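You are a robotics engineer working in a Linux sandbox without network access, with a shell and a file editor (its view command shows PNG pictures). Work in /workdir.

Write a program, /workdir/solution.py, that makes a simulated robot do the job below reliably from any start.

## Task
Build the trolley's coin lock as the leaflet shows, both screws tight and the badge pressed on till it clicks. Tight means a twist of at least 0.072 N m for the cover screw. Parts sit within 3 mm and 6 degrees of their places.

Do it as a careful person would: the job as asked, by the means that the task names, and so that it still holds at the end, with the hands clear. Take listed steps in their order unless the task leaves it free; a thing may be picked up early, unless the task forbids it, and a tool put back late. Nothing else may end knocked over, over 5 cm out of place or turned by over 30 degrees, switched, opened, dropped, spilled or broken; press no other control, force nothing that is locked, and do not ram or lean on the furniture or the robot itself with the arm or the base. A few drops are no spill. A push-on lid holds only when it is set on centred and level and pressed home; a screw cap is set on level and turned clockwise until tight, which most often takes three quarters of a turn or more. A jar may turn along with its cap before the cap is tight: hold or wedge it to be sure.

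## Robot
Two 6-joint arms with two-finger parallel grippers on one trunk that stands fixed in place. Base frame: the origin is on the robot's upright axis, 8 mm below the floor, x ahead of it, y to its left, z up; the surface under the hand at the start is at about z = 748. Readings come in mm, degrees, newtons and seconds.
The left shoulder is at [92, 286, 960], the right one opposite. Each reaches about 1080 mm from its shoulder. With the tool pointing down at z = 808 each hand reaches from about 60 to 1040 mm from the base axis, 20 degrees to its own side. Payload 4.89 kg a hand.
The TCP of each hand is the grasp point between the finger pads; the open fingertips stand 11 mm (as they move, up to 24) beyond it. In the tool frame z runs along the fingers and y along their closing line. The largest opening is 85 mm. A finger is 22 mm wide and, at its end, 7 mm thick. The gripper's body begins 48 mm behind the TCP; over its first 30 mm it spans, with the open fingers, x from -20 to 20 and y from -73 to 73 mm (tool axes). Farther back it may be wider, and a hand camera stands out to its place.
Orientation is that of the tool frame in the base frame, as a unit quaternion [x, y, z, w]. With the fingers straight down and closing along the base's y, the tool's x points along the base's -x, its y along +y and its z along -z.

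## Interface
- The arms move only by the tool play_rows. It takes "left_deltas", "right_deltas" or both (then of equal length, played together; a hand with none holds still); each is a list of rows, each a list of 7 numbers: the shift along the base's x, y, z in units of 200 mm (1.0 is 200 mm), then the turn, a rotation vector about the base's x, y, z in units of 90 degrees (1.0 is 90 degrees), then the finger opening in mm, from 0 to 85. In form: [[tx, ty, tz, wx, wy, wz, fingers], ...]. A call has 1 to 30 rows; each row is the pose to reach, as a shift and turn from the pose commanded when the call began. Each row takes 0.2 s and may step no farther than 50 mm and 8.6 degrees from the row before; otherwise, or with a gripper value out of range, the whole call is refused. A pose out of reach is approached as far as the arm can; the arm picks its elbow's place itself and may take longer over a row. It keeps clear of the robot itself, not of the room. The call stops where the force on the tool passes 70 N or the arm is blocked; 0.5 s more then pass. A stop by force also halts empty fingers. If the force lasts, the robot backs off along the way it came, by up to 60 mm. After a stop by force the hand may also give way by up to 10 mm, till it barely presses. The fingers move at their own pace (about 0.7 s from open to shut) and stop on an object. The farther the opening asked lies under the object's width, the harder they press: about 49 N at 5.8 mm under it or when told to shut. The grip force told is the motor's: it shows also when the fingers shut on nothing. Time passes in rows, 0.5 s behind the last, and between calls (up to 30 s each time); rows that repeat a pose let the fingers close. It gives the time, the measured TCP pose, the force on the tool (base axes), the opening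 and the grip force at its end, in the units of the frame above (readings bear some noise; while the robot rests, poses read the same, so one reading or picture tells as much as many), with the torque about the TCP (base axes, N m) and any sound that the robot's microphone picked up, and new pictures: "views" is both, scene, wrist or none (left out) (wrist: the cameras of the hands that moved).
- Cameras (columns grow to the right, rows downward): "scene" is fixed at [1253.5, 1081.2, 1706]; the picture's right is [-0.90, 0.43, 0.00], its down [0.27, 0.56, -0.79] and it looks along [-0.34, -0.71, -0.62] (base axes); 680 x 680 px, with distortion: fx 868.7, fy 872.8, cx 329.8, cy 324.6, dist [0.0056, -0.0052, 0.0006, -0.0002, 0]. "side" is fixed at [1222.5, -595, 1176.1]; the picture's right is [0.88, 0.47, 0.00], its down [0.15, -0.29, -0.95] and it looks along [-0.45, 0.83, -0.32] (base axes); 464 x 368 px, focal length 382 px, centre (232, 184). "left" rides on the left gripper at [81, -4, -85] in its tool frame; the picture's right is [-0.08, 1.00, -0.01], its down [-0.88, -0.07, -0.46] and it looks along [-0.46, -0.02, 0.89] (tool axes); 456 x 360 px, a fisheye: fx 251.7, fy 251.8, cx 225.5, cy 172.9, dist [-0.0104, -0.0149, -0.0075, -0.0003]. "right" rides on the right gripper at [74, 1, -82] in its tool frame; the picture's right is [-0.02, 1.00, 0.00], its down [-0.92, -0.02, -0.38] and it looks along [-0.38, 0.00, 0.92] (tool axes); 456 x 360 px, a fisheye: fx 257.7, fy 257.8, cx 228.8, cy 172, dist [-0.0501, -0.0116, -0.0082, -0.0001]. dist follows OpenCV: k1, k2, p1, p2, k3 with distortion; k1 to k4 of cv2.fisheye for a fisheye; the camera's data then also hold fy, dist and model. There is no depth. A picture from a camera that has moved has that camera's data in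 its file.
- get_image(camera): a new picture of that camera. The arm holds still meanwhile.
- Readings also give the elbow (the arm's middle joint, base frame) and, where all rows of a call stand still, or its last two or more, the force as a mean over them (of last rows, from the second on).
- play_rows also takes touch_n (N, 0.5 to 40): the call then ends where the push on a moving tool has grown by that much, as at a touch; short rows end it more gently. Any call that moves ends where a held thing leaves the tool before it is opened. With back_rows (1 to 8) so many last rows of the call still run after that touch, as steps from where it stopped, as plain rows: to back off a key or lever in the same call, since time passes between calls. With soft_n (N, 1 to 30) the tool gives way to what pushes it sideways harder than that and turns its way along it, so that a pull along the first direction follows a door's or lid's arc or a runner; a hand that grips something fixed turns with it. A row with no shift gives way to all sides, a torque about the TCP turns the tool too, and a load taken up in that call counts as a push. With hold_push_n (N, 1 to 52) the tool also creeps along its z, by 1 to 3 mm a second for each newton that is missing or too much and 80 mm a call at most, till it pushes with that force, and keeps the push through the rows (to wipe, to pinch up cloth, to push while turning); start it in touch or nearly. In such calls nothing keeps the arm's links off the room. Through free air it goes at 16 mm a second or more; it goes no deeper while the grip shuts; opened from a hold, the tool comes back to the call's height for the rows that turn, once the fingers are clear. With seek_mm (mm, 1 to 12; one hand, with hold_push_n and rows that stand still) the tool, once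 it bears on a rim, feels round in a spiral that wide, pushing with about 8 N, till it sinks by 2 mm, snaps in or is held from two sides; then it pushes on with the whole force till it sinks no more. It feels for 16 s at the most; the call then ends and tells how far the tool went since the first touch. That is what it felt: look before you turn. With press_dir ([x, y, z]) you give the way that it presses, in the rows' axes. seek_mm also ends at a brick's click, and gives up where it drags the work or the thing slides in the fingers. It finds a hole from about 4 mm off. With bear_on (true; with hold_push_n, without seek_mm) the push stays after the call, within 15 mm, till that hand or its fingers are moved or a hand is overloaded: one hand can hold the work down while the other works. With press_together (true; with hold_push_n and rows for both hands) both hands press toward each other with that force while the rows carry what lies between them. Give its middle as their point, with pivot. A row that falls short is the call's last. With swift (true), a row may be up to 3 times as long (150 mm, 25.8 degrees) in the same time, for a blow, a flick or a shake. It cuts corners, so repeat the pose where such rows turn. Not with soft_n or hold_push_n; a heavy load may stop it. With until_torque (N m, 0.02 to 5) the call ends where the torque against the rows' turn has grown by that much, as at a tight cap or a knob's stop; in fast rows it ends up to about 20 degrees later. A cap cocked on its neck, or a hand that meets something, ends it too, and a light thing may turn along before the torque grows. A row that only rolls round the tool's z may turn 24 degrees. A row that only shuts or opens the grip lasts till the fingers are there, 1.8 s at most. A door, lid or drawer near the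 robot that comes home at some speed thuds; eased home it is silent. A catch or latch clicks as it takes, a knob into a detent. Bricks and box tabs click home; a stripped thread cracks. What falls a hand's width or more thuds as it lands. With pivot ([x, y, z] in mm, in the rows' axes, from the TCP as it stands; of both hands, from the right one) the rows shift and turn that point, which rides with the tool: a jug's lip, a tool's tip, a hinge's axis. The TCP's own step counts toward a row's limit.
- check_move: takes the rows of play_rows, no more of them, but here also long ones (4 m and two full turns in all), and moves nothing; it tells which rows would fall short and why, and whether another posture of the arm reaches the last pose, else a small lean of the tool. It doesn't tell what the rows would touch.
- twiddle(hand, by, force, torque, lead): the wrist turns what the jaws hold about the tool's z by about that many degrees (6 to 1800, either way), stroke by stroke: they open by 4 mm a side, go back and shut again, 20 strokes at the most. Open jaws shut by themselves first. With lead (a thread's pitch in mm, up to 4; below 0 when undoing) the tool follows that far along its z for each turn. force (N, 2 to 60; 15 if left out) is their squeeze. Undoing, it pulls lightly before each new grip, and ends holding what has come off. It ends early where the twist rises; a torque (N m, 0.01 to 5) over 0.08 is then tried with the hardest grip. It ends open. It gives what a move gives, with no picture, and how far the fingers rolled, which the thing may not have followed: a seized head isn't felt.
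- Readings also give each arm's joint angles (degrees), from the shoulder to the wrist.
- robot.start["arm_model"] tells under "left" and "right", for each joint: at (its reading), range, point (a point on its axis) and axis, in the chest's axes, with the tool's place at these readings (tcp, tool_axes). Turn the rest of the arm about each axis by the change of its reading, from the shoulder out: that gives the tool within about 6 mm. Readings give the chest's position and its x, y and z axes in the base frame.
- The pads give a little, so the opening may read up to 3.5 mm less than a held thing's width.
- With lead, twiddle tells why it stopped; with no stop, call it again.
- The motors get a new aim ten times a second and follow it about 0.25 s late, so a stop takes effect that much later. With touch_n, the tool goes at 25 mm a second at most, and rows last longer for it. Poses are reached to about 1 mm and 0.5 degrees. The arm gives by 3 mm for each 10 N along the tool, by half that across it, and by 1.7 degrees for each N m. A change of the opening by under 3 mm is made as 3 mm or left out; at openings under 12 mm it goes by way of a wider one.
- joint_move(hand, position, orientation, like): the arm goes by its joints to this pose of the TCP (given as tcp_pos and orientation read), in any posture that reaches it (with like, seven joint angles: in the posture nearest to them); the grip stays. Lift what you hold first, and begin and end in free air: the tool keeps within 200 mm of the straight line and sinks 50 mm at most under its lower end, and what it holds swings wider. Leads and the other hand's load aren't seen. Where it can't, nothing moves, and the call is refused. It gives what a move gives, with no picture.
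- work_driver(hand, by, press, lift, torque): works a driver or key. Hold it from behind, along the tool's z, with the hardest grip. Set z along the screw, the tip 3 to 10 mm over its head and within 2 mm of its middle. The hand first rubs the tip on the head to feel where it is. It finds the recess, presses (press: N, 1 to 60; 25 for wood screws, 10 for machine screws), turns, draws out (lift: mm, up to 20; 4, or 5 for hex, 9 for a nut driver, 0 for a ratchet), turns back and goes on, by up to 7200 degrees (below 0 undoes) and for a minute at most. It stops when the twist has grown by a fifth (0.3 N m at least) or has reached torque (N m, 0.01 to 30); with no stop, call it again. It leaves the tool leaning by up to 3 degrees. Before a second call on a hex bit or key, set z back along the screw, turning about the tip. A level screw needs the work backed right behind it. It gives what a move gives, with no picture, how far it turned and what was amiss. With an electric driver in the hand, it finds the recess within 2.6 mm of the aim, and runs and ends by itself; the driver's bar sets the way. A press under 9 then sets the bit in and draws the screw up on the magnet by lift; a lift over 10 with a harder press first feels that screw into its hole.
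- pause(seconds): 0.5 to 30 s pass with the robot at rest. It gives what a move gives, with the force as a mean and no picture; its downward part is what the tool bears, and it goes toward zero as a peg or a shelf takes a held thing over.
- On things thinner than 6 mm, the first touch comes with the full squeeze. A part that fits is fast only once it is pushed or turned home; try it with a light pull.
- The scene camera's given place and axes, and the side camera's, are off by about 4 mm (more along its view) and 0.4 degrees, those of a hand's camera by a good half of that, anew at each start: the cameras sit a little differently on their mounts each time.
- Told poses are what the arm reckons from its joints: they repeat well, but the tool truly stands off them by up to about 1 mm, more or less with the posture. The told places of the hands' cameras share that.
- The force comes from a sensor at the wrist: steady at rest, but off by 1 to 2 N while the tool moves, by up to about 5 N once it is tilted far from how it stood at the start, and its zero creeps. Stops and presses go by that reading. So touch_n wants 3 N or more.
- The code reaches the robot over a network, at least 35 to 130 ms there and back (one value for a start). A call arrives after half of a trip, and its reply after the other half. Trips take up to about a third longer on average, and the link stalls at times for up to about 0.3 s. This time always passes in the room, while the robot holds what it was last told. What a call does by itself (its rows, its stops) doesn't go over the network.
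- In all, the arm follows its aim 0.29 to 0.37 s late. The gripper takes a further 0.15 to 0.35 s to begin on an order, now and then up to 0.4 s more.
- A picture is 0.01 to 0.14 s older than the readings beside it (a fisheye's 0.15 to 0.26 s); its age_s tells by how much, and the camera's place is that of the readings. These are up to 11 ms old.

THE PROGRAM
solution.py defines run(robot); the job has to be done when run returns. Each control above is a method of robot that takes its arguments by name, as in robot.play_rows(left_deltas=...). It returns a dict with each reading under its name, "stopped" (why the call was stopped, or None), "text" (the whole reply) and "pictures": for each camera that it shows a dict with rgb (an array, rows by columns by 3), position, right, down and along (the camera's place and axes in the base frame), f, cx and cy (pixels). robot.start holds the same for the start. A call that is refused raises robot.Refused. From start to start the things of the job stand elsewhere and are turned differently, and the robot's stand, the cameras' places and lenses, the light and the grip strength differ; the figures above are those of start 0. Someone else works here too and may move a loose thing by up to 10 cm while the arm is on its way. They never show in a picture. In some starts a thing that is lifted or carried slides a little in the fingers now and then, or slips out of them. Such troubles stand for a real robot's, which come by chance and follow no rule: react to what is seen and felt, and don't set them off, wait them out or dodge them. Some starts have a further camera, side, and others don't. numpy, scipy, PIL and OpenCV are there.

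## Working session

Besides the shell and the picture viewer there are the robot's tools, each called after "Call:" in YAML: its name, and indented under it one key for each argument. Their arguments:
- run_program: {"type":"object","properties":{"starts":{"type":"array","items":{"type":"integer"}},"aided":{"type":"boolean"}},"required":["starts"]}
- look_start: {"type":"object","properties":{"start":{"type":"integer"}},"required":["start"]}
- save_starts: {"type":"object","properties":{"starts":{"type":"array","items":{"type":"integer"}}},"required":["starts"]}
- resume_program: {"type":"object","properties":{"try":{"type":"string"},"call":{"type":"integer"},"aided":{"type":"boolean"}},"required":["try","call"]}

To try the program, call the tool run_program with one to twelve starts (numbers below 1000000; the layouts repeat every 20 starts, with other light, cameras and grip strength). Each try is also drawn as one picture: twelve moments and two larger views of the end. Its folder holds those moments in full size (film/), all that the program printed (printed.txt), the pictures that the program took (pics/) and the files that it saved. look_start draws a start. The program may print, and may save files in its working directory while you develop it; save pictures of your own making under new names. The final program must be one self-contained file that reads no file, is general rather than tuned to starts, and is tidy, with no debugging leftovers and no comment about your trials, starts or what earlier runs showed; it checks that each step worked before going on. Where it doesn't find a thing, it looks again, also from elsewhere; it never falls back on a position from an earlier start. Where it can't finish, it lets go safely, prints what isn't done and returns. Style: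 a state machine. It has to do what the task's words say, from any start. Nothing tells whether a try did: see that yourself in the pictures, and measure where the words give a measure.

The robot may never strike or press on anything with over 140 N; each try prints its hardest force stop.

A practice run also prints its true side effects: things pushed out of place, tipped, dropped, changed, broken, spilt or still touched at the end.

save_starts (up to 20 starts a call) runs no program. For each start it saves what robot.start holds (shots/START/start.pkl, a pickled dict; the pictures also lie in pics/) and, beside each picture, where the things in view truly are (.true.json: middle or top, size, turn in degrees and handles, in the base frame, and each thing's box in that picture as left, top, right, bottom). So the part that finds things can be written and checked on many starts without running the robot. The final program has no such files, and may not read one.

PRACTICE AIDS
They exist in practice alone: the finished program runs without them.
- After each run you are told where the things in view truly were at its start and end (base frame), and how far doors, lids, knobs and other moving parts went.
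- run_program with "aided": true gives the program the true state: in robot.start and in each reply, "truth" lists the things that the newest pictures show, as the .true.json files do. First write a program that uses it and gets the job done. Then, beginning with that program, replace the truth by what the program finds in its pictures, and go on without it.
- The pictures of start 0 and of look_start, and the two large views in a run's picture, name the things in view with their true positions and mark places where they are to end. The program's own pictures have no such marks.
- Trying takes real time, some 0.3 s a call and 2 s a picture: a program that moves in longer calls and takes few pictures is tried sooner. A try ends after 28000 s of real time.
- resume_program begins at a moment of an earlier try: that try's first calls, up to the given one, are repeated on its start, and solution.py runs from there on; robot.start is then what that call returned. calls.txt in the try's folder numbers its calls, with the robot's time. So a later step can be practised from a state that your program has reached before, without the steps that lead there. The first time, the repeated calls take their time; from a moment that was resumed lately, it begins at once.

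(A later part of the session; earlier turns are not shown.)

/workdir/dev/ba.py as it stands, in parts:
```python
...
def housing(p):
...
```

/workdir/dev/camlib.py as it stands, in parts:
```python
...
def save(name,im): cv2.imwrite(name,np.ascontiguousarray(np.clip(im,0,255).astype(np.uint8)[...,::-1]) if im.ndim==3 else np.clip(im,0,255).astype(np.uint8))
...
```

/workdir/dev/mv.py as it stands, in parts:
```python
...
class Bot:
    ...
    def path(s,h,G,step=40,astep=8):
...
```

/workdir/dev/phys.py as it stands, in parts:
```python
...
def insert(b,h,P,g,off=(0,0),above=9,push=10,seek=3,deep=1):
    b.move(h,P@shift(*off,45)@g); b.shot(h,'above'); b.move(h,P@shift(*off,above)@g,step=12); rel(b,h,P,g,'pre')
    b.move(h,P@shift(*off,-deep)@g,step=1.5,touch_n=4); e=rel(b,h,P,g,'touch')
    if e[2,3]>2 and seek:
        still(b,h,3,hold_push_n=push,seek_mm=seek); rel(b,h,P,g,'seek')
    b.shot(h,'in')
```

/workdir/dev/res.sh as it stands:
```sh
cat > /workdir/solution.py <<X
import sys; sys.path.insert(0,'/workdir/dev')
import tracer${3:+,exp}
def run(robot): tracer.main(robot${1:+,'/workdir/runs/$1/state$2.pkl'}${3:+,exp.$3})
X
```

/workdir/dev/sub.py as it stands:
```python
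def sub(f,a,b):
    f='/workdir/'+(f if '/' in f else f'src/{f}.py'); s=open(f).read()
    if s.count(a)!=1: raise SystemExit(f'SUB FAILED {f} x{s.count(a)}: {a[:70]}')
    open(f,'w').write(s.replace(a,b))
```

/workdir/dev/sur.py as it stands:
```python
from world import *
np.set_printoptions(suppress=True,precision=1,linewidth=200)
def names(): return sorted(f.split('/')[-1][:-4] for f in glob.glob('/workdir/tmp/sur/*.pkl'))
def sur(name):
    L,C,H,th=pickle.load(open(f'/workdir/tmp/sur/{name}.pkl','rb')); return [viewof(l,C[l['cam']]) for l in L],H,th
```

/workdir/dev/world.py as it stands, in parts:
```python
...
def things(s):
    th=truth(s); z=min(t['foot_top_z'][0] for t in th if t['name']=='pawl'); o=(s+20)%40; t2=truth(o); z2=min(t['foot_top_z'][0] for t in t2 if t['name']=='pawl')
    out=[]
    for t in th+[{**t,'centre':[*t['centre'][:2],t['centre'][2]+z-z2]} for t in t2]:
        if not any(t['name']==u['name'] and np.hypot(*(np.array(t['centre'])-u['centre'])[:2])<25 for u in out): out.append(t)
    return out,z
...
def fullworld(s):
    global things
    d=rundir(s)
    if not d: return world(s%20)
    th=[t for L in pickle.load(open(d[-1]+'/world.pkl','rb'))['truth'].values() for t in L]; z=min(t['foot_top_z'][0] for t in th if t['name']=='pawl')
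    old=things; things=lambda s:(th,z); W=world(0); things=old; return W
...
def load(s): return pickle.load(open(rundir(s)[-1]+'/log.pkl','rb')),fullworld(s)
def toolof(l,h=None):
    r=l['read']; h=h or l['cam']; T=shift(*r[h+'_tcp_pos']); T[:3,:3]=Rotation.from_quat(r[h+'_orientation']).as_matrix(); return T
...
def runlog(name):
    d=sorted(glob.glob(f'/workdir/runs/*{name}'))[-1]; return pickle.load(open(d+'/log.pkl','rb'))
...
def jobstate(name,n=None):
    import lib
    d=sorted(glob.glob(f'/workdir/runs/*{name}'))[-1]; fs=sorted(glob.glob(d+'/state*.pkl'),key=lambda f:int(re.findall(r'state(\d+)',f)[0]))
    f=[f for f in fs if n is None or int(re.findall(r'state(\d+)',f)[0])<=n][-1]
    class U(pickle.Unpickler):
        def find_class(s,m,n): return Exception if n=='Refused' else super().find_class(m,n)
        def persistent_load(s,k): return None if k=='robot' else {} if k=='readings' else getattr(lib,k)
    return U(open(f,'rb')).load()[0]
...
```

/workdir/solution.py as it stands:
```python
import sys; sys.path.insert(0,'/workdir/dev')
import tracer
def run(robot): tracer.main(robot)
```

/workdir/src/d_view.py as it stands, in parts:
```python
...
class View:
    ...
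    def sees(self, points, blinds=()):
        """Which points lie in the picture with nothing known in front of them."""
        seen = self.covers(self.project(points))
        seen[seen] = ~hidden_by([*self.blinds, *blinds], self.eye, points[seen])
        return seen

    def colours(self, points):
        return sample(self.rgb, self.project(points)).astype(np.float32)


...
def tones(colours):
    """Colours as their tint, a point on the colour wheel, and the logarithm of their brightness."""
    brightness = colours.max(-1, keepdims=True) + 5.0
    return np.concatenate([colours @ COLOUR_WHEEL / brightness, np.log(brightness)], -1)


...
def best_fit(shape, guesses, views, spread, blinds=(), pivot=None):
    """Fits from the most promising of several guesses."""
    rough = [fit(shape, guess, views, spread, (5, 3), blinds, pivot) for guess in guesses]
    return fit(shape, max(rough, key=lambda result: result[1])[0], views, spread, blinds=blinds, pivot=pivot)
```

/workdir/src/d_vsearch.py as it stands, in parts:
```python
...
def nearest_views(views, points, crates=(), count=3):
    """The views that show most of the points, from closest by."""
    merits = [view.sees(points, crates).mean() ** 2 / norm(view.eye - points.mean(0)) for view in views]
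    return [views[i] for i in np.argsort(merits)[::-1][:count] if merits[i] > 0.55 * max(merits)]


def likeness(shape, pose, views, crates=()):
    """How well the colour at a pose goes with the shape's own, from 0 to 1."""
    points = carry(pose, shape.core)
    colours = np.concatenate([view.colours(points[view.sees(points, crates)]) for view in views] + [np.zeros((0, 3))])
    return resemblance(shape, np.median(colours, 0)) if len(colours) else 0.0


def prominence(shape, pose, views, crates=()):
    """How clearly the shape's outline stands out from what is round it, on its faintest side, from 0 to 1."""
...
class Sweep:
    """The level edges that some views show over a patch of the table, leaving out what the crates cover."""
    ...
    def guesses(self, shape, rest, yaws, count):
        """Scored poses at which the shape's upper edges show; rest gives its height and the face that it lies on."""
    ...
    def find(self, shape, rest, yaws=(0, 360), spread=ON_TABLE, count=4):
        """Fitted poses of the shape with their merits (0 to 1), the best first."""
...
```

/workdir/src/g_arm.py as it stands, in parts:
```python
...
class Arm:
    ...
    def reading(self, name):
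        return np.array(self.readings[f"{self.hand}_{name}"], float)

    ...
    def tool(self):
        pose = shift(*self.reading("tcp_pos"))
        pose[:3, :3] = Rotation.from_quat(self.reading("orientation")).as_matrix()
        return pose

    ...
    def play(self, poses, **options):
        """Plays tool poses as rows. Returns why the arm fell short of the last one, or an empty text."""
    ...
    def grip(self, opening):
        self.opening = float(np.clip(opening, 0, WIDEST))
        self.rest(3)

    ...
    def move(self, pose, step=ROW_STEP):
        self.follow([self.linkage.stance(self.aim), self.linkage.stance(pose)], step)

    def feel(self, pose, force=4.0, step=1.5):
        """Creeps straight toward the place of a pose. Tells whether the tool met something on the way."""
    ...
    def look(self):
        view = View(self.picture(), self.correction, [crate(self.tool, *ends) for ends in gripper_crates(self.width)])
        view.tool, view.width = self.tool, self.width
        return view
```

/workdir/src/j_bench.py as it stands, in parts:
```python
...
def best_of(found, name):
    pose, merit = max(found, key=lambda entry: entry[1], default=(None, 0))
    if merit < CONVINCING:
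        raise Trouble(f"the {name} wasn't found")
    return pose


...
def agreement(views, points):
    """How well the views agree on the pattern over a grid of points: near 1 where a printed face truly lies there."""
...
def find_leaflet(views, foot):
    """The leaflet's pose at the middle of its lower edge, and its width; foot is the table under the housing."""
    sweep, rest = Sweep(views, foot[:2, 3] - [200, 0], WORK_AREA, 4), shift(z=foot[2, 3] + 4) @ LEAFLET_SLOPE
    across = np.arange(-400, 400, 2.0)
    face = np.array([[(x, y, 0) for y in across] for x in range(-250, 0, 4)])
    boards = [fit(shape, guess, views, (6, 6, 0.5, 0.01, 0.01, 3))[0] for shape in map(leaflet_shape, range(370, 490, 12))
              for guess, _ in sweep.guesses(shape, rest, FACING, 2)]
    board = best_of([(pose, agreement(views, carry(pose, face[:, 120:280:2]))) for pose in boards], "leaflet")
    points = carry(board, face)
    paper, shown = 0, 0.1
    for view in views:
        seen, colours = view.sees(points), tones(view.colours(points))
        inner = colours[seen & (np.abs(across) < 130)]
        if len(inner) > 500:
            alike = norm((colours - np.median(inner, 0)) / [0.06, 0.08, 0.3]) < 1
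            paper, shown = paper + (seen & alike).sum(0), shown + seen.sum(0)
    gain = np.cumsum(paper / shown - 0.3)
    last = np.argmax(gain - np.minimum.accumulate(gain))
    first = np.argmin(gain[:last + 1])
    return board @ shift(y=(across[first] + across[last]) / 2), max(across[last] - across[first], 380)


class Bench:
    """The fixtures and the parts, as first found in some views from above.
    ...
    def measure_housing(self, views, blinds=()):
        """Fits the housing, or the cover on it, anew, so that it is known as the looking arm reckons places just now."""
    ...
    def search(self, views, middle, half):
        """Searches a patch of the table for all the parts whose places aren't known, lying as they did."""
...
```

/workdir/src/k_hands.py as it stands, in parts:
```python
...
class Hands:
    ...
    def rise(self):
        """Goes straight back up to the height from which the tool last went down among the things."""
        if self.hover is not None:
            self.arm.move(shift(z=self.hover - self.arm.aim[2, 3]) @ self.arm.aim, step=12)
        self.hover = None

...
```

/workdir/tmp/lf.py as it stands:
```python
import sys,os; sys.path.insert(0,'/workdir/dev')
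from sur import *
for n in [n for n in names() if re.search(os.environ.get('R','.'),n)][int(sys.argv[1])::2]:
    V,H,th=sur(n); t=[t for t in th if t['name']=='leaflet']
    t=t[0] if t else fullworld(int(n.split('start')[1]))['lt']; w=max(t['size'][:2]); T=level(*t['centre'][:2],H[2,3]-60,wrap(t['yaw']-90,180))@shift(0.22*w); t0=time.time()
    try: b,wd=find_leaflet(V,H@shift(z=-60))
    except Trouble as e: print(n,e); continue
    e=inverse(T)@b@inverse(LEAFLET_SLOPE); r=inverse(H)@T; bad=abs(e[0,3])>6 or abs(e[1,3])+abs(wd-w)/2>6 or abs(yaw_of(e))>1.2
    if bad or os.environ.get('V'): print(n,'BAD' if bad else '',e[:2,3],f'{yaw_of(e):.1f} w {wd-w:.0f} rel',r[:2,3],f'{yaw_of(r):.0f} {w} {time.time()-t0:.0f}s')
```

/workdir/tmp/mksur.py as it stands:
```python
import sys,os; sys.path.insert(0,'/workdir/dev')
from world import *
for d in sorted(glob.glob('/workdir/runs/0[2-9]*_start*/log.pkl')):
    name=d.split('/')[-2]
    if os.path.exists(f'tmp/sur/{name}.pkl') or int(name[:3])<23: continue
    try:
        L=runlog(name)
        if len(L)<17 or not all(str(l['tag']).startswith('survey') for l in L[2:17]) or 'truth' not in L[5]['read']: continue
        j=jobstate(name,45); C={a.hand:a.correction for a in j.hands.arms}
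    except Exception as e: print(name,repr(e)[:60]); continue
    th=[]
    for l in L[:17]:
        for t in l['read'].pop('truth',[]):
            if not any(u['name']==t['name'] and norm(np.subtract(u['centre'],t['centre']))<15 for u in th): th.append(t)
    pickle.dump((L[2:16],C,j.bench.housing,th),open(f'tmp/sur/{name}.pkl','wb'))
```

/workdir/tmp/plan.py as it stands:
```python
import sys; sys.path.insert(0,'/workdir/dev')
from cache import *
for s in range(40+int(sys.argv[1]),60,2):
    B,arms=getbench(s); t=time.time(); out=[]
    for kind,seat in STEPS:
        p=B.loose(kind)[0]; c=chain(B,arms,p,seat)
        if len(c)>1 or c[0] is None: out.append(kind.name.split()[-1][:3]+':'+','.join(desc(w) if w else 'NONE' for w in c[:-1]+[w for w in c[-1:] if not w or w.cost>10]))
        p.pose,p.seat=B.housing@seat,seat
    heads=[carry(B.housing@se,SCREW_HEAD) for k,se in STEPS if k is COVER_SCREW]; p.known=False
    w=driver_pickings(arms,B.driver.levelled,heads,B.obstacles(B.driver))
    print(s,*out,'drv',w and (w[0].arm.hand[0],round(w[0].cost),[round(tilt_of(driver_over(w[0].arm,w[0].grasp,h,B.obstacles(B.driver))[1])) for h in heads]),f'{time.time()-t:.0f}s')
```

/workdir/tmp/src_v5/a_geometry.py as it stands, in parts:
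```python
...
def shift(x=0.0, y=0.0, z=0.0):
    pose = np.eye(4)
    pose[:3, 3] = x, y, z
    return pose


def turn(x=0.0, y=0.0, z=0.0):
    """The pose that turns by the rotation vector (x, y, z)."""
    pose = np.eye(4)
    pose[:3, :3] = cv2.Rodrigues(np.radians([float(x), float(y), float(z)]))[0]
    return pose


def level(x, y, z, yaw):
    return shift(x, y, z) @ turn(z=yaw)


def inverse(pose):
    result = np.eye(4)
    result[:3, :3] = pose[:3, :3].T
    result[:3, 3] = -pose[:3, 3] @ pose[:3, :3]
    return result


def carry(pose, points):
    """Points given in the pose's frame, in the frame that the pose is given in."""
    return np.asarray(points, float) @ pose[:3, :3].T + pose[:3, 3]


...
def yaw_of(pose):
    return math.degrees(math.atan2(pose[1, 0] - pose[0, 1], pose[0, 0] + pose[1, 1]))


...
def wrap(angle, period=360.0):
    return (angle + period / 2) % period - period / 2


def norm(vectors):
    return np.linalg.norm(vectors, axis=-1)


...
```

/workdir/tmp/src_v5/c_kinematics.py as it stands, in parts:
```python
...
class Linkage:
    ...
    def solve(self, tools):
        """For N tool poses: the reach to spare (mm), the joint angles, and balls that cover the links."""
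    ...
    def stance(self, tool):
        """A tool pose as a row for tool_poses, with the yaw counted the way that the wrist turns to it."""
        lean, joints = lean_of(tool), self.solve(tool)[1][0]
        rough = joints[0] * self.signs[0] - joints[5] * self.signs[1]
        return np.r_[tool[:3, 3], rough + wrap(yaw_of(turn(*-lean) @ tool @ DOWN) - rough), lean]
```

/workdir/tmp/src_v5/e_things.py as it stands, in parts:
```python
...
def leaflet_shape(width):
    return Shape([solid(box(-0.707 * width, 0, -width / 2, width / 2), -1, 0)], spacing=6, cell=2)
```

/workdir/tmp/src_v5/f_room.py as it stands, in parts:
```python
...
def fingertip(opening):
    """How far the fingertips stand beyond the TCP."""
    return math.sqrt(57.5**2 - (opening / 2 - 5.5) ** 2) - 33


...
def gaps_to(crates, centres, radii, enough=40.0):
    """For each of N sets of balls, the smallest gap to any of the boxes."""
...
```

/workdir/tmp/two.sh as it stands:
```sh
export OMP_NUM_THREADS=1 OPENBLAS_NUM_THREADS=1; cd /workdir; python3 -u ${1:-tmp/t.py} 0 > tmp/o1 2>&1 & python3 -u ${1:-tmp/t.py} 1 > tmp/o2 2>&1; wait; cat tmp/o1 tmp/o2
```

```bash
cd /workdir && awk '{for(i=1;i<=NF;i++) if($i=="rel"){s="";for(j=i+1;j<NF;j++) s=s" "$j; print s}}' tmp/lf.txt | tr -d '[]' | awk '{printf "%d %d %d %d\n",$1,$2,$3,$4}' | sort -k4,4n -u | tr '\n' ';'; cat > tmp/lf2.py <<'E'
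import sys,os; sys.path.insert(0,'/workdir/dev')
from sur import *
from PIL import Image
rows=[]
for n in sys.argv[1:]:
    V,H,th=sur(n); foot=H@shift(z=-60)
    t=[t for t in th if t['name']=='leaflet'][0]; w=max(t['size'][:2]); T=level(*t['centre'][:2],H[2,3]-60,wrap(t['yaw']-90,180))@shift(0.22*w+4,0,4)@LEAFLET_SLOPE
    sweep, rest = Sweep(V, foot[:2, 3] - [200, 0], WORK_AREA, 4), shift(z=foot[2, 3] + 4) @ LEAFLET_SLOPE
    across = np.arange(-400, 400, 2.0); face = np.array([[(x, y, 0) for y in across] for x in range(-250, 0, 4)])
    print(n,'true',agreement(V, carry(T, face[:, 120:280:2])))
    for wd in range(370,490,12):
        sh=leaflet_shape(wd)
        for g,sc in sweep.guesses(sh,rest,FACING,2):
            p,su=fit(sh,g,V,(6,6,.5,.01,.01,3)); e=LEAFLET_SLOPE@inverse(T)@p@inverse(LEAFLET_SLOPE)
            print(' ',wd,e[:2,3].round(),round(yaw_of(e)),f'{sc:.2f} {su:.2f} {agreement(V, carry(p, face[:, 120:280:2])):.2f}',end=';')
    print()
    face = np.array([[(x, y, 0) for y in np.arange(-450,450,4.)] for x in range(-340, 40, 4)]); P=carry(T,face)
    ims=[np.uint8(v.colours(P)*v.sees(P)[...,None]) for v in V]
    rows+= [np.hstack(ims[:7]),np.hstack(ims[7:])]
Image.fromarray(np.vstack(rows)).save('tmp/a.png')
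E
python tmp/lf2.py 039_start128 037_start116
```

```text
-150 -196 -1 391;-126 -22 -3 396;-103 -141 1 402;-107 -121 13 407;-128 -71 0 411;-128 30 2 419;-84 -61 3 424;-149 -63 0 428;-68 -96 -4 429;-131 4 6 430;-99 -66 9 433;-139 -77 -7 436;-138 -43 -7 437;-147 16 0 439;-91 -72 -2 440;-155 -136 -2 441;-129 -125 5 454;039_start128 true 0.7057619511835548
  370 [ 2. 18.] 0 0.56 0.51 0.75;  370 [ 2. -8.] 0 0.56 0.64 0.74;  382 [-30. 276.] -7 0.43 0.20 0.01;  382 [-26. 306.] -7 0.43 0.17 0.04;  394 [-7. 37.] 1 0.46 0.26 0.42;  394 [-5. -2.] 1 0.46 0.54 0.55;  406 [ 2. 13.] 0 0.58 0.62 0.75;  406 [ 1. 46.] 0 0.57 0.41 0.77;  418 [2. 9.] 0 0.56 0.72 0.75;  418 [ 1. 87.] 0 0.47 0.43 0.77;  430 [-11. 247.] -7 0.41 0.18 -0.02;  430 [-12. 234.] -7 0.38 0.19 -0.01;  442 [ 2. 21.] 0 0.33 0.71 0.76;  442 [ 1. 78.] 0 0.33 0.41 0.77;  454 [ 1. 37.] 0 0.31 0.61 0.76;  454 [  5. 279.] -7 0.29 0.19 0.36;  466 [  3. 210.] -7 0.35 0.23 0.46;  466 [ 10. 271.] -6 0.35 0.24 0.67;  478 [ 20. 313.] -7 0.36 0.26 0.65;  478 [ 18. 299.] -7 0.35 0.25 0.81;
037_start116 true 0.763157476351274
  370 [-9.  1.] 1 0.53 0.38 0.25;  370 [ -9. -25.] 0 0.52 0.31 0.24;  382 [-6. -4.] 1 0.68 0.49 0.50;  382 [-8. 14.] 1 0.67 0.31 0.33;  394 [1. 1.] 0 0.75 0.76 0.77;  394 [  1. -29.] 1 0.72 0.54 0.77;  406 [ 1. -5.] 0 0.76 0.73 0.76;  406 [1. 8.] 1 0.76 0.60 0.78;  418 [1. 4.] 1 0.56 0.50 0.78;  418 [  1. -19.] 0 0.54 0.65 0.75;  430 [ 5. 35.] 3 0.40 0.30 0.60;  430 [ 8. 57.] 2 0.40 0.18 0.36;  442 [ -0. -95.] 0 0.36 0.43 0.80;  442 [  -2. -139.] -1 0.34 0.45 0.83;  454 [-38. -82.] 1 0.37 0.23 0.04;  454 [ -38. -109.] 2 0.36 0.23 0.05;  466 [  1. -46.] 1 0.34 0.59 0.78;  466 [  1. -78.] 1 0.34 0.51 0.80;  478 [  0. -71.] 0 0.36 0.47 0.80;  478 [ -0. -52.] 0 0.35 0.56 0.77;
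```

View /workdir/tmp/a.png

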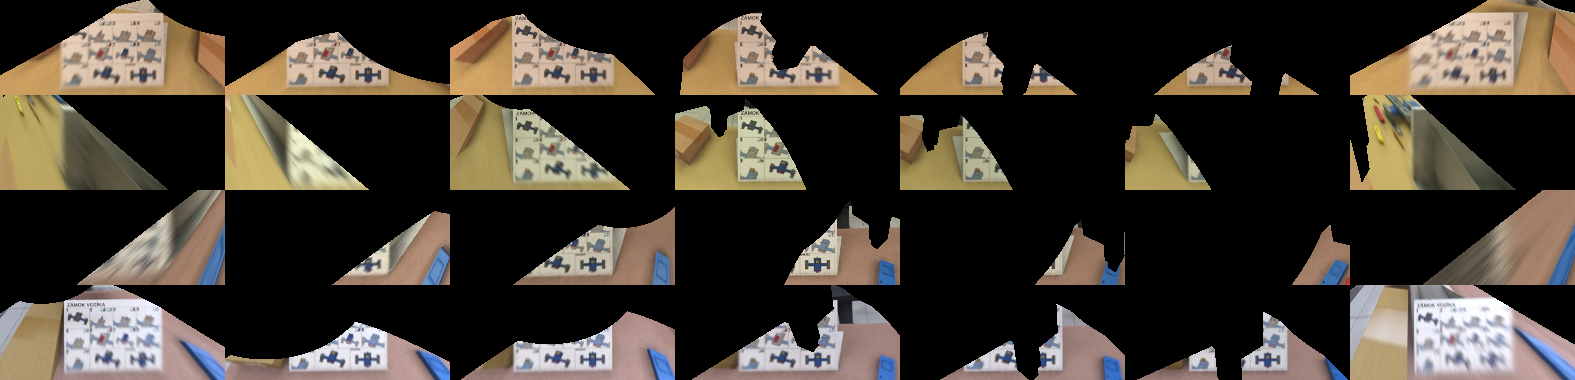

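```bash
cd /workdir && python - <<'E'
import sys; sys.path.insert(0,'dev')
from sub import sub
sub('j_bench','(6, 6, 0.5, 0.01, 0.01, 3))[0] for shape in','(6, 6, 0.5, 0.01, 0.01, 3)) for shape in')
sub('j_bench','''    board = best_of([(pose, agreement(views, carry(pose, face[:, 120:280:2]))) for pose in boards], "leaflet")
''','''    board = best_of([(pose, agreement(views, carry(pose, face[:, 120:280:2])) * (0.5 + support)) for pose, support in boards],
                    "leaflet")
''')
sub('tmp/lf.py',"bad=abs(e[0,3])>6 or abs(e[1,3])+abs(wd-w)/2>6","bad=abs(e[0,3]-4)>3 or abs(e[1,3])+abs(wd-w-6)/2>8")
sub('tmp/lf.py',"    if bad or","""    P=carry(b,np.array([[(x,y,0) for y in np.linspace(-.5,.5,280)*w] for x in np.linspace(-.707,0,198)*w])); num=0; den=1e-30
    for v in V:
        ray=v.eye-P; wt=v.sees(P)*(np.maximum(ray@b[:3,2],0)/norm(ray)**3*1e5)**4; num=num+wt*v.colours(P).mean(-1); den=den+wt
    np.save(f'/workdir/tmp/sur/{n}.npy',np.float32(num/den))
    if bad or""")
E
sh tmp/two.sh tmp/lf.py; cat > tmp/lf3.py <<'E'
import numpy as np,glob,cv2
from PIL import Image
from scipy import ndimage
F=list({f.split('start')[1]:f for f in sorted(glob.glob('tmp/sur/*.npy'))}.values()); A=np.array([np.load(f) for f in F])
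A=np.array([a/ndimage.gaussian_filter(ndimage.maximum_filter(a,25),8).clip(1) for a in A],np.float32); M=np.median(A,0)
for it in range(2):
  for i,a in enumerate(A):
    try: w=cv2.findTransformECC(M,a,np.eye(2,3,dtype=np.float32),cv2.MOTION_AFFINE)[1]; A[i]=cv2.warpAffine(a,w,a.shape[::-1],flags=cv2.WARP_INVERSE_MAP+cv2.INTER_CUBIC,borderMode=cv2.BORDER_REPLICATE)
    except cv2.error: pass
  M=np.median(A,0)
D=np.array([ndimage.uniform_filter(np.abs(ndimage.gaussian_filter(a-M,2)),20)[40:-12,12:-12].max() for a in A]); o=np.argsort(-D); print(len(F),D[o].round(2)); print([F[i][8:-4] for i in o[:7]])
ims=[M]+[A[i] for i in o[:7]]
Image.fromarray(np.uint8(np.clip(np.vstack([np.hstack(ims[:4]),np.hstack(ims[4:])])*240,0,255))).resize((1456,515),Image.BICUBIC).save('tmp/a.png')
E
python tmp/lf3.py
```

```text
028_start83 BAD [4. 7.] 0.0 w 15 rel [-98.8 -67.9] 9 433.0 6s
029_start83 BAD [4.  7.4] 0.1 w 15 rel [-98.7 -68.2] 9 433.0 6s
038_start127 BAD [3.7 4.6] -0.3 w 18 rel [-149.7  -64. ] -0 428.0 5s
54 [0.85 0.68 0.54 0.25 0.21 0.21 0.17 0.16 0.16 0.15 0.15 0.15 0.15 0.14
 0.13 0.12 0.12 0.11 0.11 0.11 0.11 0.11 0.11 0.1  0.1  0.09 0.08 0.07
 0.07 0.07 0.07 0.07 0.06 0.06 0.06 0.06 0.06 0.06 0.06 0.06 0.05 0.05
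 0.05 0.05 0.05 0.04 0.04 0.04 0.04 0.04 0.04 0.04 0.03 0.03]
['035_start100', '028_start75', '035_start109', '029_start72', '036_start112', '029_start60', '038_start133']
```

View /workdir/tmp/a.png

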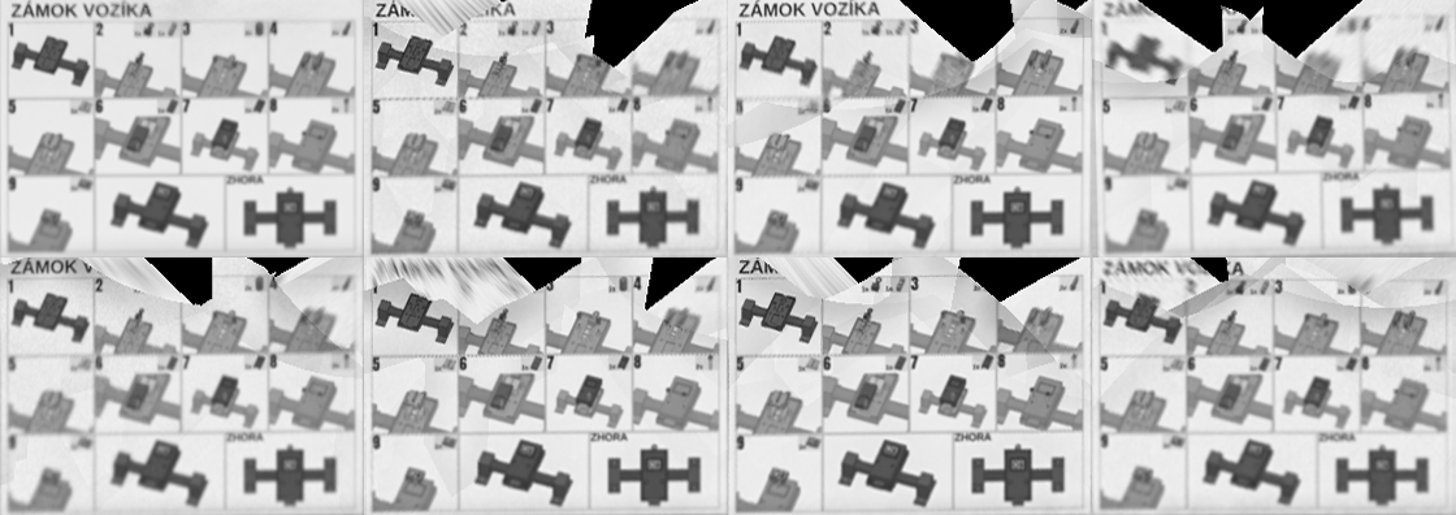

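```bash
cd /workdir
cat > tmp/ua2.py <<'E'
import sys; sys.path.insert(0,'/workdir/dev')
from world import *
np.set_printoptions(suppress=True,precision=1,linewidth=200)
for n,idx in(('037_start118',[126,127]),('037_start117',[376,377,378,379])):
    L=runlog(n); j=jobstate(n); B=j.bench
    for i in idx:
        l=L[i]; h=l['cam']; k=[a for a in j.hands.arms if a.hand==h][0].linkage; T=toolof(l); sp,jo,c,r=k.solve(T)
        print(n,l['call'],h,k.stance(T),l['read'][h+'_joint angles'],'upper gap',gaps_to([B.leaflet],c[:,:12],r[:12],200.),'all',gaps_to([B.leaflet],c,r,200.),B.closer,[(t['centre'],t['yaw']) for t in l['read']['truth'] if t['name']=='leaflet'])
    print([(t['centre'],t['yaw']) for l in L[:17] for t in l['read']['truth'] if t['name']=='leaflet'][:1]); del L
E
python tmp/ua2.py
cat > tmp/sv2.py <<'E'
import sys,os; sys.path.insert(0,'/workdir/dev')
from sur import *
N=list({n.split('start')[1]:n for n in names() if re.search(os.environ.get('R','.'),n)}.values())
for n in N[int(sys.argv[1])::2]:
    V,H,th=sur(n); W=fullworld(int(n.split('start')[1])); out=[]
    try: B=Bench(H,V)
    except Trouble as e: print(n,e); continue
    for nm,T,U in(('strip',B.strip,W['strip']),('driver',B.socket,W['driver'])):
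        e=inverse(U)@T
        if norm(e[:2,3])>3 or abs(yaw_of(e))>2.5: out.append(f'{nm} {e[:2,3]} {yaw_of(e):.0f}')
    for p in B.parts:
        d,T=min(((norm((carry(T,sh.middle)-p.middle)[:2]),T) for nm,sh,T in W['parts'] if sh is p.kind.shape),key=lambda e:e[0])
        if not p.known: out.append(p.kind.name+' MISSING')
        elif d>4: out.append(f'{p.kind.name} off {d:.0f}')
    for T,(a,b,h) in W['cartons']:
        P=carry(shift(z=B.table-W['z'])@T,np.array([(x*a/2,y*b/2,h) for x in(1,-1) for y in(1,-1)]))
        o=min([(np.abs(carry(i,P))-hf).max() for i,hf in B.cartons],default=999)
        if o>0: out.append(f'carton{T[:2,3]} sticks out {o:.0f}')
    if out: print(n,*out,sep=' | ')
print('done')
E
(sh tmp/two.sh tmp/sv2.py > tmp/sv2.txt 2>&1 &) ; sleep 560; cat tmp/o1 tmp/o2
```

```text
037_start118 438 left [950.4 231.  846.9 -93.2   0.1   0.1] [3.5, 74.1, 0.0, 14.0, 88.0, 90.1, -89.7] upper gap [11.8] all [11.8] 0 []
037_start118 442 left [946.2 316.9 818.  108.9 -45.6 -15.4] [-13.9, 62.3, 0.0, 56.2, 123.7, 42.1, 97.2] upper gap [78.8] all [78.8] 0 []
[([548.0, 106.0, 865.0], 96.0)]
037_start117 1105 left [1006.2  439.4  881.1   59.5   -1.5   -9.7] [-10.1, 72.6, 0.0, 14.9, 96.9, 86.9, 49.6] upper gap [112.7] all [112.7] 0 []
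037_start117 1108 right [ 909.6 -263.8  875.     0.    -0.1   -0. ] [1.5, 59.4, 0.0, 39.2, 98.7, 90.1, 1.5] upper gap [75.5] all [75.5] 0 [([548.0, -56.0, 887.0], 77.0)]
037_start117 1110 right [ 945.1 -315.2  863.     0.    -0.1   -0. ] [-1.9, 66.6, 0.0, 26.9, 93.5, 90.1, -1.9] upper gap [24.8] all [24.8] 0 []
037_start117 1112 right [ 977.6 -220.1  882.7   -3.7    2.2   -9.7] [3.7, 68.9, 0.0, 22.4, 101.2, 88.5, 7.4] upper gap [15.8] all [15.8] 0 []
[([548.0, -56.0, 887.0], 77.0)]
027_start79 | carton[557. 436.] sticks out 2
035_start104 | coin drawer off 6 | guide plate off 5 | chain anchor off 7 | locking slide MISSING | pawl off 6 | pawl off 4
037_start116 | pawl MISSING | pawl MISSING
035_start109 | carton[550. 525.] sticks out 1
037_start117 | carton[ 499. -503.] sticks out 11
```

```bash
cd /workdir && cat > tmp/ua3.py <<'E'
import sys; sys.path.insert(0,'/workdir/dev')
from world import *
np.set_printoptions(suppress=True,precision=0,linewidth=200)
def edge(c,yaw,size,top):
    T=level(c[0],c[1],top,wrap(yaw-90,180)); w,d=max(size[:2]),min(size[:2]); return carry(T,np.array([(d/2-.5*.727*w-3,y,0) for y in np.linspace(-w/2,w/2,41)]))
def rel(k,q,P):
    h=math.radians(q[0]*k.signs[0]); l=math.radians(q[1]); out=np.array([math.cos(h),math.sin(h),0]); ac=np.array([-math.sin(h),math.cos(h),0])*np.sign(k.offsets[0]); al=out*math.sin(l)+np.array([0,0,math.cos(l)]); up=-out*math.cos(l)+np.array([0,0,math.sin(l)])
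    return (P-k.base)@np.array([al,ac,up]).T
for n,call,h,q,c,yaw in(('037_start118',438,0,[3.5,74.1],[548,106],96),('037_start117',1112,1,[3.7,68.9],[548,-56],77),('039_start128',173,0,[17.4,76.2],[522,129],106)):
    j=jobstate(n,call); k=j.hands.arms[h].linkage; t=fullworld(int(n.split('start')[1]))['lt']; B=j.bench
    R=rel(k,q,edge(c,yaw,t['size'],B.table+t['size'][2])); print(n,t['size']); print(R[(R[:,1]>-40)&(R[:,1]<260)][::3].T)
    i,hf=B.leaflet; R=rel(k,q,carry(inverse(i),np.array([(-hf[0],y,hf[2]) for y in np.linspace(-hf[1],hf[1],41)]))); print(R[(R[:,1]>-40)&(R[:,1]<260)][::3].T)
E
python tmp/ua3.py; cat tmp/o1 tmp/o2
```

```text
037_start118 [419.0, 192.0, 265.0]
[[434. 429. 424. 419. 414. 409.]
 [252. 221. 190. 159. 128.  97.]
 [-85. -84. -82. -81. -79. -78.]]
[[439. 434. 428. 423. 418. 413.]
 [251. 219. 188. 156. 124.  93.]
 [-82. -81. -79. -78. -76. -75.]]
037_start117 [437.0, 201.0, 276.0]
[[386. 395. 404. 412.]
 [140. 171. 203. 234.]
 [-80. -83. -87. -90.]]
[[389. 398. 407. 416.]
 [133. 165. 197. 229.]
 [-78. -81. -85. -88.]]
039_start128 [402.0, 184.0, 254.0]
[[530. 514. 498. 482. 465. 449. 433. 417. 401. 385. 369.]
 [255. 230. 205. 179. 154. 129. 104.  79.  54.  28.   3.]
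 [-87. -83. -79. -75. -71. -67. -63. -59. -55. -51. -47.]]
[[369.]
 [-25.]
 [-48.]]
027_start79 | carton[557. 436.] sticks out 2
035_start104 | coin drawer off 6 | guide plate off 5 | chain anchor off 7 | locking slide MISSING | pawl off 6 | pawl off 4
037_start116 | pawl MISSING | pawl MISSING
035_start109 | carton[550. 525.] sticks out 1
037_start117 | carton[ 499. -503.] sticks out 11
```

```bash
cd /workdir && python - <<'E'
import sys; sys.path.insert(0,'dev')
from sub import sub
sub('c_kinematics','''        bars = [(first + 24 * side + 0.5 * elbow, first + 24 * side + elbow, 6, 64),
                (first - 24 * side + 0.5 * elbow, first - 24 * side + elbow, 6, 64),
''','''        bars = [(first + 0.5 * elbow, first + elbow, 10, 76), (first + elbow - 24 * side, first + elbow + 24 * side, 2, 64),
''')
sub('g_arm','''            cramped = "out of reach" in self.readings["text"]
''','''            stopped = stopped or "it leant on something" * ("leant on" in self.readings["text"])
            cramped = "out of reach" in self.readings["text"]
''')
E
sleep 420; cat tmp/o1 tmp/o2
```

```text
027_start79 | carton[557. 436.] sticks out 2
035_start104 | coin drawer off 6 | guide plate off 5 | chain anchor off 7 | locking slide MISSING | pawl off 6 | pawl off 4
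037_start116 | pawl MISSING | pawl MISSING
done
035_start109 | carton[550. 525.] sticks out 1
037_start117 | carton[ 499. -503.] sticks out 11
done
```

```bash
cd /workdir && cat > tmp/t.py <<'E'
import sys,os; sys.path.insert(0,'/workdir/dev')
from sur import *
V,H,th=sur('037_start116'); W=fullworld(116); B=Bench(H,V)
for nm,sh,T in W['parts']:
    if sh is PAWL:
        T=shift(z=B.table-W['z'])@T; vs=nearest_views(V,carry(T,sh.core),B.things()); p,su=best_fit(sh,[T],vs,ON_TABLE,B.things())
        print(T[:2,3],len(vs),su,likeness(sh,p,vs),prominence(sh,p,vs),gaps_to(B.things(),carry(p,sh.core)[None],0),[tones(np.median(v.colours(carry(p,sh.core)),0)).round(2).tolist() for v in vs],tones(np.median(vs[0].colours(carry(p,sh.core+[0,20,0])),0)).round(2).tolist())
S=Sweep(V,H[:2,3],WORK_AREA,1.5,B.things()); print([(p[:2,3],round(m,2)) for p,m in S.find(PAWL,shift(z=B.table))]); print([(p[:2,3],round(m,2)) for p,m in S.guesses(PAWL,shift(z=B.table),(0,360),8)])
E
python tmp/t.py
```

```text
[ 746.5 -220.5] 3 0.4535752173078544 0.4280087502870364 1.0 [27.4] [[0.11, 0.21, 5.51], [0.06, 0.12, 5.5], [0.32, 0.33, 5.36]] [0.18, 0.02, 5.02]
[ 724.8 -244.7] 3 0.3487331624658313 0.36445323103273336 1.0 [40.] [[0.05, 0.1, 5.54], [0.08, 0.15, 5.46], [0.33, 0.32, 5.23]] [0.18, 0.02, 5.2]
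[(array([ 450.2, -436.2]), np.float64(0.36)), (array([ 495. , -448.6]), np.float64(0.22)), (array([ 747.4, -219.9]), np.float64(0.19)), (array([ 725. , -243.8]), np.float64(0.13))]
[(array([ 748. , -220.1]), np.float64(0.63)), (array([ 725.8, -243.8]), np.float64(0.61)), (array([ 492.9, -447.7]), np.float64(0.31)), (array([ 450.9, -434.2]), np.float64(0.3)), (array([834.2, -63.9]), np.float64(0.29)), (array([ 749.3, -138.8]), np.float64(0.28)), (array([749.8, 361.9]), np.float64(0.28)), (array([ 489.7, -435.9]), np.float64(0.28))]
```

```bash
cd /workdir && grep -n -i "pawl" runs/037_start116/trace.txt | grep -v buffer | cut -c1-260 | head -30; cat runs/03[5789]*/trace.txt | grep "confirm pawl [0-9]" | awk '{for(i=1;i<=NF;i++) if($i=="pawl") print $(i+1)}' | sort -n | awk '{a[NR]=$1} END{for(i=1;i<=30;i++) printf "%s ",a[i]; print NR, a[int(NR/2)]}'; (sh tmp/two.sh tmp/plan.py > tmp/plan.txt 2>&1 &)
```

```text
2:  search cover[689 140]-28/0 drawer[ 908 -188]9/0 badge[866 165]-19/0 plate[ 746 -354]-40/0 anchor[ 826 -397]-24/0 slide[ 804 -316]174/0 pawl MISSING pawl MISSING
46:@plan pawl 121
47:@seek_part pawl 121
50:@plan pawl 135
51:@approach pawl 135
53:@seat pawl 145
57:@inspect pawl 151
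60:@plan pawl 154
61:@seek_part pawl 154
69:@plan pawl 198
70:@approach pawl 198
72:@seat pawl 208
76:@inspect pawl 214
0.04 0.35                             2 0.04
```

```bash
cd /workdir && sed -n 46,78p runs/037_start116/trace.txt | cut -c1-150
```

```text
@plan pawl 121
@seek_part pawl 121
  rummage [37, 38, 39] 0.85@[ 738 -212  747]/1 0.46@[ 739 -212  747]/92 0.46@[ 739 -211  747]/88 true(-0.4,-0.2,0.6)y0t0
  rummage [40, 41, 42] 0.72@[ 738 -211  747]/0 0.35@[ 714 -249  747]/90 0.30@[ 737 -212  747]/90 true(0.1,-0.6,0.6)y-0t0
@plan pawl 135
@approach pawl 135
.  take right cost 4 [ 743 -206  769   45    0    0] (-12, 7.5, 8) w 36.1/36 F 16.0 closer 0
@seat pawl 145
.  #45 load 0.73  (-0.1,0,0.9)(0.1,-2.2,0.3) true(-0.8,0.2,0.7)y0t0
.  #45 housing 0.69 (-0.3,-0.3,0.4)
.  lower (0.3,0.5,1.3) F (-0.1,-0.6,0.7)
@inspect pawl 151
.  #47 housing 0.71 (0,-0.2,0)
.  #47 sits True 0.71 (0,0,0) true(0.1,-0.1,-0.1)y0t0
@plan pawl 154
@seek_part pawl 154
  rummage [48, 49, 50] 0.12@[765 -53 819]/91 0.00@[ 758 -114  748]/90 0.00@[ 745 -113  797]/102 true(3.9,2.3,-10.5)y-1t0
  rummage [51, 52, 53] 0.01@[ 761 -125  752]/105 0.01@[ 763 -112  751]/105 0.00@[ 801 -108  798]/7 true(8.1,74.0,56.4)y-84t0
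  rummage [54, 55, 56] 0.10@[779 -38 818]/88 0.00@[828 -62 748]/0 0.00@[828 -60 748]/90 true(-9.7,-13.2,-9.9)y55t0
  rummage [57, 58, 59] 0.00@[799 -20 748]/0 0.00@[796 -23 748]/90 0.00@[807 -22 748]/90 true(-30.2,-30.7,59.9)y-88t0
  rummage [60, 61, 62] 0.05@[689 176 771]/7 0.04@[748 272 748]/90 0.04@[748 272 748]/89 true(79.8,-226.6,37.1)y23t0
  rummage [63, 64, 65] 0.72@[ 714 -250  748]/0 0.38@[ 715 -252  748]/91 0.36@[ 715 -252  748]/89 true(0.3,-0.1,0)y-1t0
  rummage [66, 67, 68] 0.72@[ 714 -250  748]/2 0.33@[ 714 -249  748]/90 0.33@[ 714 -249  748]/90 true(0,0,-0.1)y-0t0
@plan pawl 198
@approach pawl 198
.  take right cost 0 [ 718 -257  770  117    0    0] (-12, -7.5, 8) w 36.1/36 F 15.7 closer 0
@seat pawl 208
.  #71 load 0.62  (-0.1,-0.1,0.2)(-0.3,1.9,-0.5) true(0.2,0.2,0)y-1t0
.  #71 housing 0.72 (0.2,-0.3,-0.1)
.  lower (0,0.4,1.4) F (-0.2,-0.1,1.2)
@inspect pawl 214
.  #73 housing 0.68 (0,-0.1,0.4)
.  #73 sits True 0.67 (0,0,0) true(-0.4,0,-0.4)y-1t0
```

```bash
cd /workdir && grep -n "@plan badge" runs/039_start1{35,39,41}/trace.txt; grep -A8 "@drive" runs/039_start135/trace.txt | cut -c1-300 | head -20; head -5 dev/exp.py; cat >> dev/exp.py <<'E'

def twist(job):
    h,B=job.hands,job.bench; a=h.arm
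    for kind,seat in STEPS:
        if kind is not COVER_SCREW: continue
        a.grip(22); top=carry(B.housing@seat,(0,0,24.5+1.0+fingertip(9))); tool=level(*top,yaw_of(B.housing))@DOWN
        h.go(shift(z=42)@tool); h.hover=a.aim[2,3]; v=a.look(); B.measure_housing([v]); top=carry(B.housing@seat,(0,0,24.5+0.8+fingertip(9))); tool=level(*top,yaw_of(B.housing))@DOWN
        a.move(shift(z=8)@tool); a.feel(shift(z=-3)@tool); a.move(shift(z=1.0)@a.aim); a.grip(0); a.rest(3)
        def sc(): return min((t for t in a.readings['truth'] if t['name']=='cover screw'),key=lambda t:norm((t['centre']-top)[:2]))['yaw']
        print('width',a.width,'F',a.reading('force'),'T',a.reading('wrist_torque').tolist(),sc()); out=[]
        for k in range(24):
            a.play([a.aim@turn(z=1.5)]*3); out.append(f"{yaw_of(a.tool@DOWN)-yaw_of(B.housing):.1f}:{a.reading('wrist_torque')[2]:.3f}/{sc()}")
            if abs(a.reading('wrist_torque')[2])>.3: break
        print(*out); a.grip(22); h.rise()
E
sh dev/res.sh 039_start135 $(grep "@plan badge" runs/039_start135/trace.txt | head -1 | awk '{print $3}') twist; cat solution.py
```

```text
runs/039_start135/trace.txt:148:@plan badge 322
runs/039_start139/trace.txt:153:@plan badge 345
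runs/039_start139/trace.txt:157:@plan badge 351
runs/039_start139/trace.txt:161:@plan badge 363
runs/039_start139/trace.txt:168:@plan badge 381
runs/039_start141/trace.txt:206:@plan badge 418
@drive badge 300
.  #79 load 0.66  (-0.8,0.1,1.2)(0,0.1,0) true(0.6,1.0,0)y-90tNone
.  #79 housing 0.75 (0.2,-0.6,0)
.    > heard: click
.    > turned: 0.0
.    > stopped: the twist has grown
@drive badge 306
.  #80 load 0.67  (-0.8,0,-1.2)(0.2,-0.4,-0.1) true(-1.2,0.9,1.5)y-90tNone
.  #80 housing 0.70 (-0.4,0.5,0)
.    > heard: click
.    > turned: 0.0
.    > stopped: the twist has grown
@stow_driver badge 312
.  #81 load 0.64  (-0.5,0,2.2)(0.4,1.1,0) true(1.8,-0.4,-2.2)y-82tNone
  lower (-1.5,0,39.5) F (-1.0,0.1,-2.9)
from tracer import *
def tz(n): return [(np.round(t['centre'],1).tolist(),t.get('yaw'),t.get('tilt')) for t in LAST['truth'] if t['name'].startswith(n)]
def drv(j):
    hands,bench,arm=j.hands,j.bench,j.hands.arm
    for press,torque in ((10,.3),(20,.3),(20,.05),(20,.1)):
import sys; sys.path.insert(0,'/workdir/dev')
import tracer,exp
def run(robot): tracer.main(robot,'/workdir/runs/039_start135/state322.pkl',exp.twist)
```

Call:
resume_program:
  try: "039_start135"
  call: 322
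  aided: true

```text
start 135: the program ran to its end; ended at 897 s after 68 calls; force stops 0; side effects: none; picture: runs/040_start135/film.png
truly, at the start (base frame, mm): coin drawer middle [872.0, -172.0, 754.0], turned 66.0 degrees; locking slide middle [846.0, -368.0, 754.0], turned 68.0 degrees; chain anchor middle [807.0, 119.0, 754.0], turned 180.0 degrees; pawl buffer middle [903.0, 109.0, 758.0], turned 82.0 degrees; pawl middle [935.0, -287.0, 752.0], turned 39.0 degrees; pawl buffer middle [909.0, 154.0, 758.0], turned 82.0 degrees; pawl middle [782.0, -262.0, 752.0], turned 84.0 degrees; guide plate middle [700.0, -359.0, 752.0], turned 80.0 degrees; lock cover middle [684.0, 135.0, 761.0], turned 68.0 degrees; cover screw middle [891.0, 20.0, 766.0], turned 82.0 degrees; cover screw middle [897.0, 65.0, 766.0], turned 82.0 degrees; coin badge middle [718.0, -254.0, 752.0], turned -43.0 degrees; electric cross screwdriver middle [771.0, 246.0, 906.0], turned 82.0 degrees; way bar (green end pushed in: it drives in; red: o middle [776.0, 245.0, 855.0], slid to 5.0 (shut -5.0, open 5.0); cross screwdriver middle [780.0, 330.0, 848.0], turned 82.0 degrees; electric cross screwdriver shaft middle [770.0, 246.0, 802.0], turned to 0.0 degrees (shut 0.0, open 360.0)
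truly, at the end (base frame, mm): coin drawer middle [810.0, -80.0, 809.0], turned 82.0 degrees; locking slide middle [756.0, -72.0, 809.0], turned -98.0 degrees; chain anchor middle [712.0, -67.0, 809.0], turned 82.0 degrees; pawl middle [752.0, -84.0, 812.0], turned 82.0 degrees; pawl buffer middle [746.0, -50.0, 810.0], turned 143.0 degrees; pawl middle [755.0, -60.0, 812.0], turned 82.0 degrees; guide plate middle [754.0, -73.0, 822.0], turned 82.0 degrees; lock cover middle [767.0, -74.0, 821.0], turned 83.0 degrees; cover screw middle [782.0, -96.0, 819.0], turned -45.0 degrees; cover screw middle [787.0, -57.0, 819.0], turned -140.0 degrees; coin badge middle [718.0, -254.0, 752.0], turned -43.0 degrees; leaflet middle [550.0, -166.0, 890.0], turned 80.0 degrees; electric cross screwdriver middle [767.0, 247.0, 906.0], turned 82.0 degrees; way bar (green end pushed in: it drives in; red: o middle [773.0, 246.0, 855.0], slid to 5.0 (shut -5.0, open 5.0); electric cross screwdriver shaft middle [770.0, 246.0, 802.0], turned to -3889.6 degrees (shut 0.0, open 360.0); stock carton middle [421.0, -520.0, 799.0], turned 82.0 degrees
truly, parts that move: way bar (green end pushed in: it drives in; red: o slides from -5 (shut) to 5 (open) mm: 5 at the start, 5 to 5 on the way, 5 at the end; electric cross screwdriver shaft turns from 0 (shut) to 360 (open) degrees: 0 at the start, -3889.6 to 0 on the way, -3889.6 at the end
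width 8.9 F [-0.7 -0.4  4.5] T [0.04, 0.03, -0.01] -119.0
-1.0:0.180/-119.0 -2.7:0.170/-119.0 -3.9:0.180/-119.0 -5.7:0.180/-119.0 -7.0:0.210/-119.0 -8.9:0.150/-119.0 -10.3:0.140/-119.0 -11.5:0.190/-119.0 -13.5:0.060/-119.0 -15.0:0.030/-120.0 -16.5:0.020/-122.0 -18.0:0.030/-123.0 -19.4:0.040/-125.0 -21.0:0.030/-126.0 -22.5:0.040/-128.0 -24.0:0.040/-129.0 -25.4:0.040/-130.0 -26.9:0.040/-132.0 -28.2:0.040/-133.0 -30.0:0.040/-135.0 -31.6:0.050/-136.0 -32.9:0.060/-138.0 -34.4:0.060/-139.0 -35.9:0.060/-140.0
width 8.9 F [ 0.2 -1.   3.5] T [-0.16, -0.08, 0.05] -12.0
-1.4:0.120/-12.0 -2.9:0.040/-13.0 -4.4:0.040/-15.0 -5.9:0.040/-16.0 -7.4:0.040/-18.0 -8.9:0.040/-19.0 -10.4:0.040/-21.0 -11.9:0.030/-22.0 -13.4:0.040/-23.0 -14.9:0.030/-25.0 -16.3:0.050/-26.0 -18.1:0.040/-28.0 -19.5:0.040/-29.0 -21.0:0.040/-31.0 -22.5:0.040/-32.0 -23.9:0.020/-34.0 -25.3:0.010/-35.0 -26.8:0.030/-36.0 -28.4:0.040/-38.0 -29.8:0.050/-39.0 -31.3:0.030/-41.0 -32.7:0.020/-42.0 -34.3:0.030/-44.0 -35.8:0.030/-45.0
```

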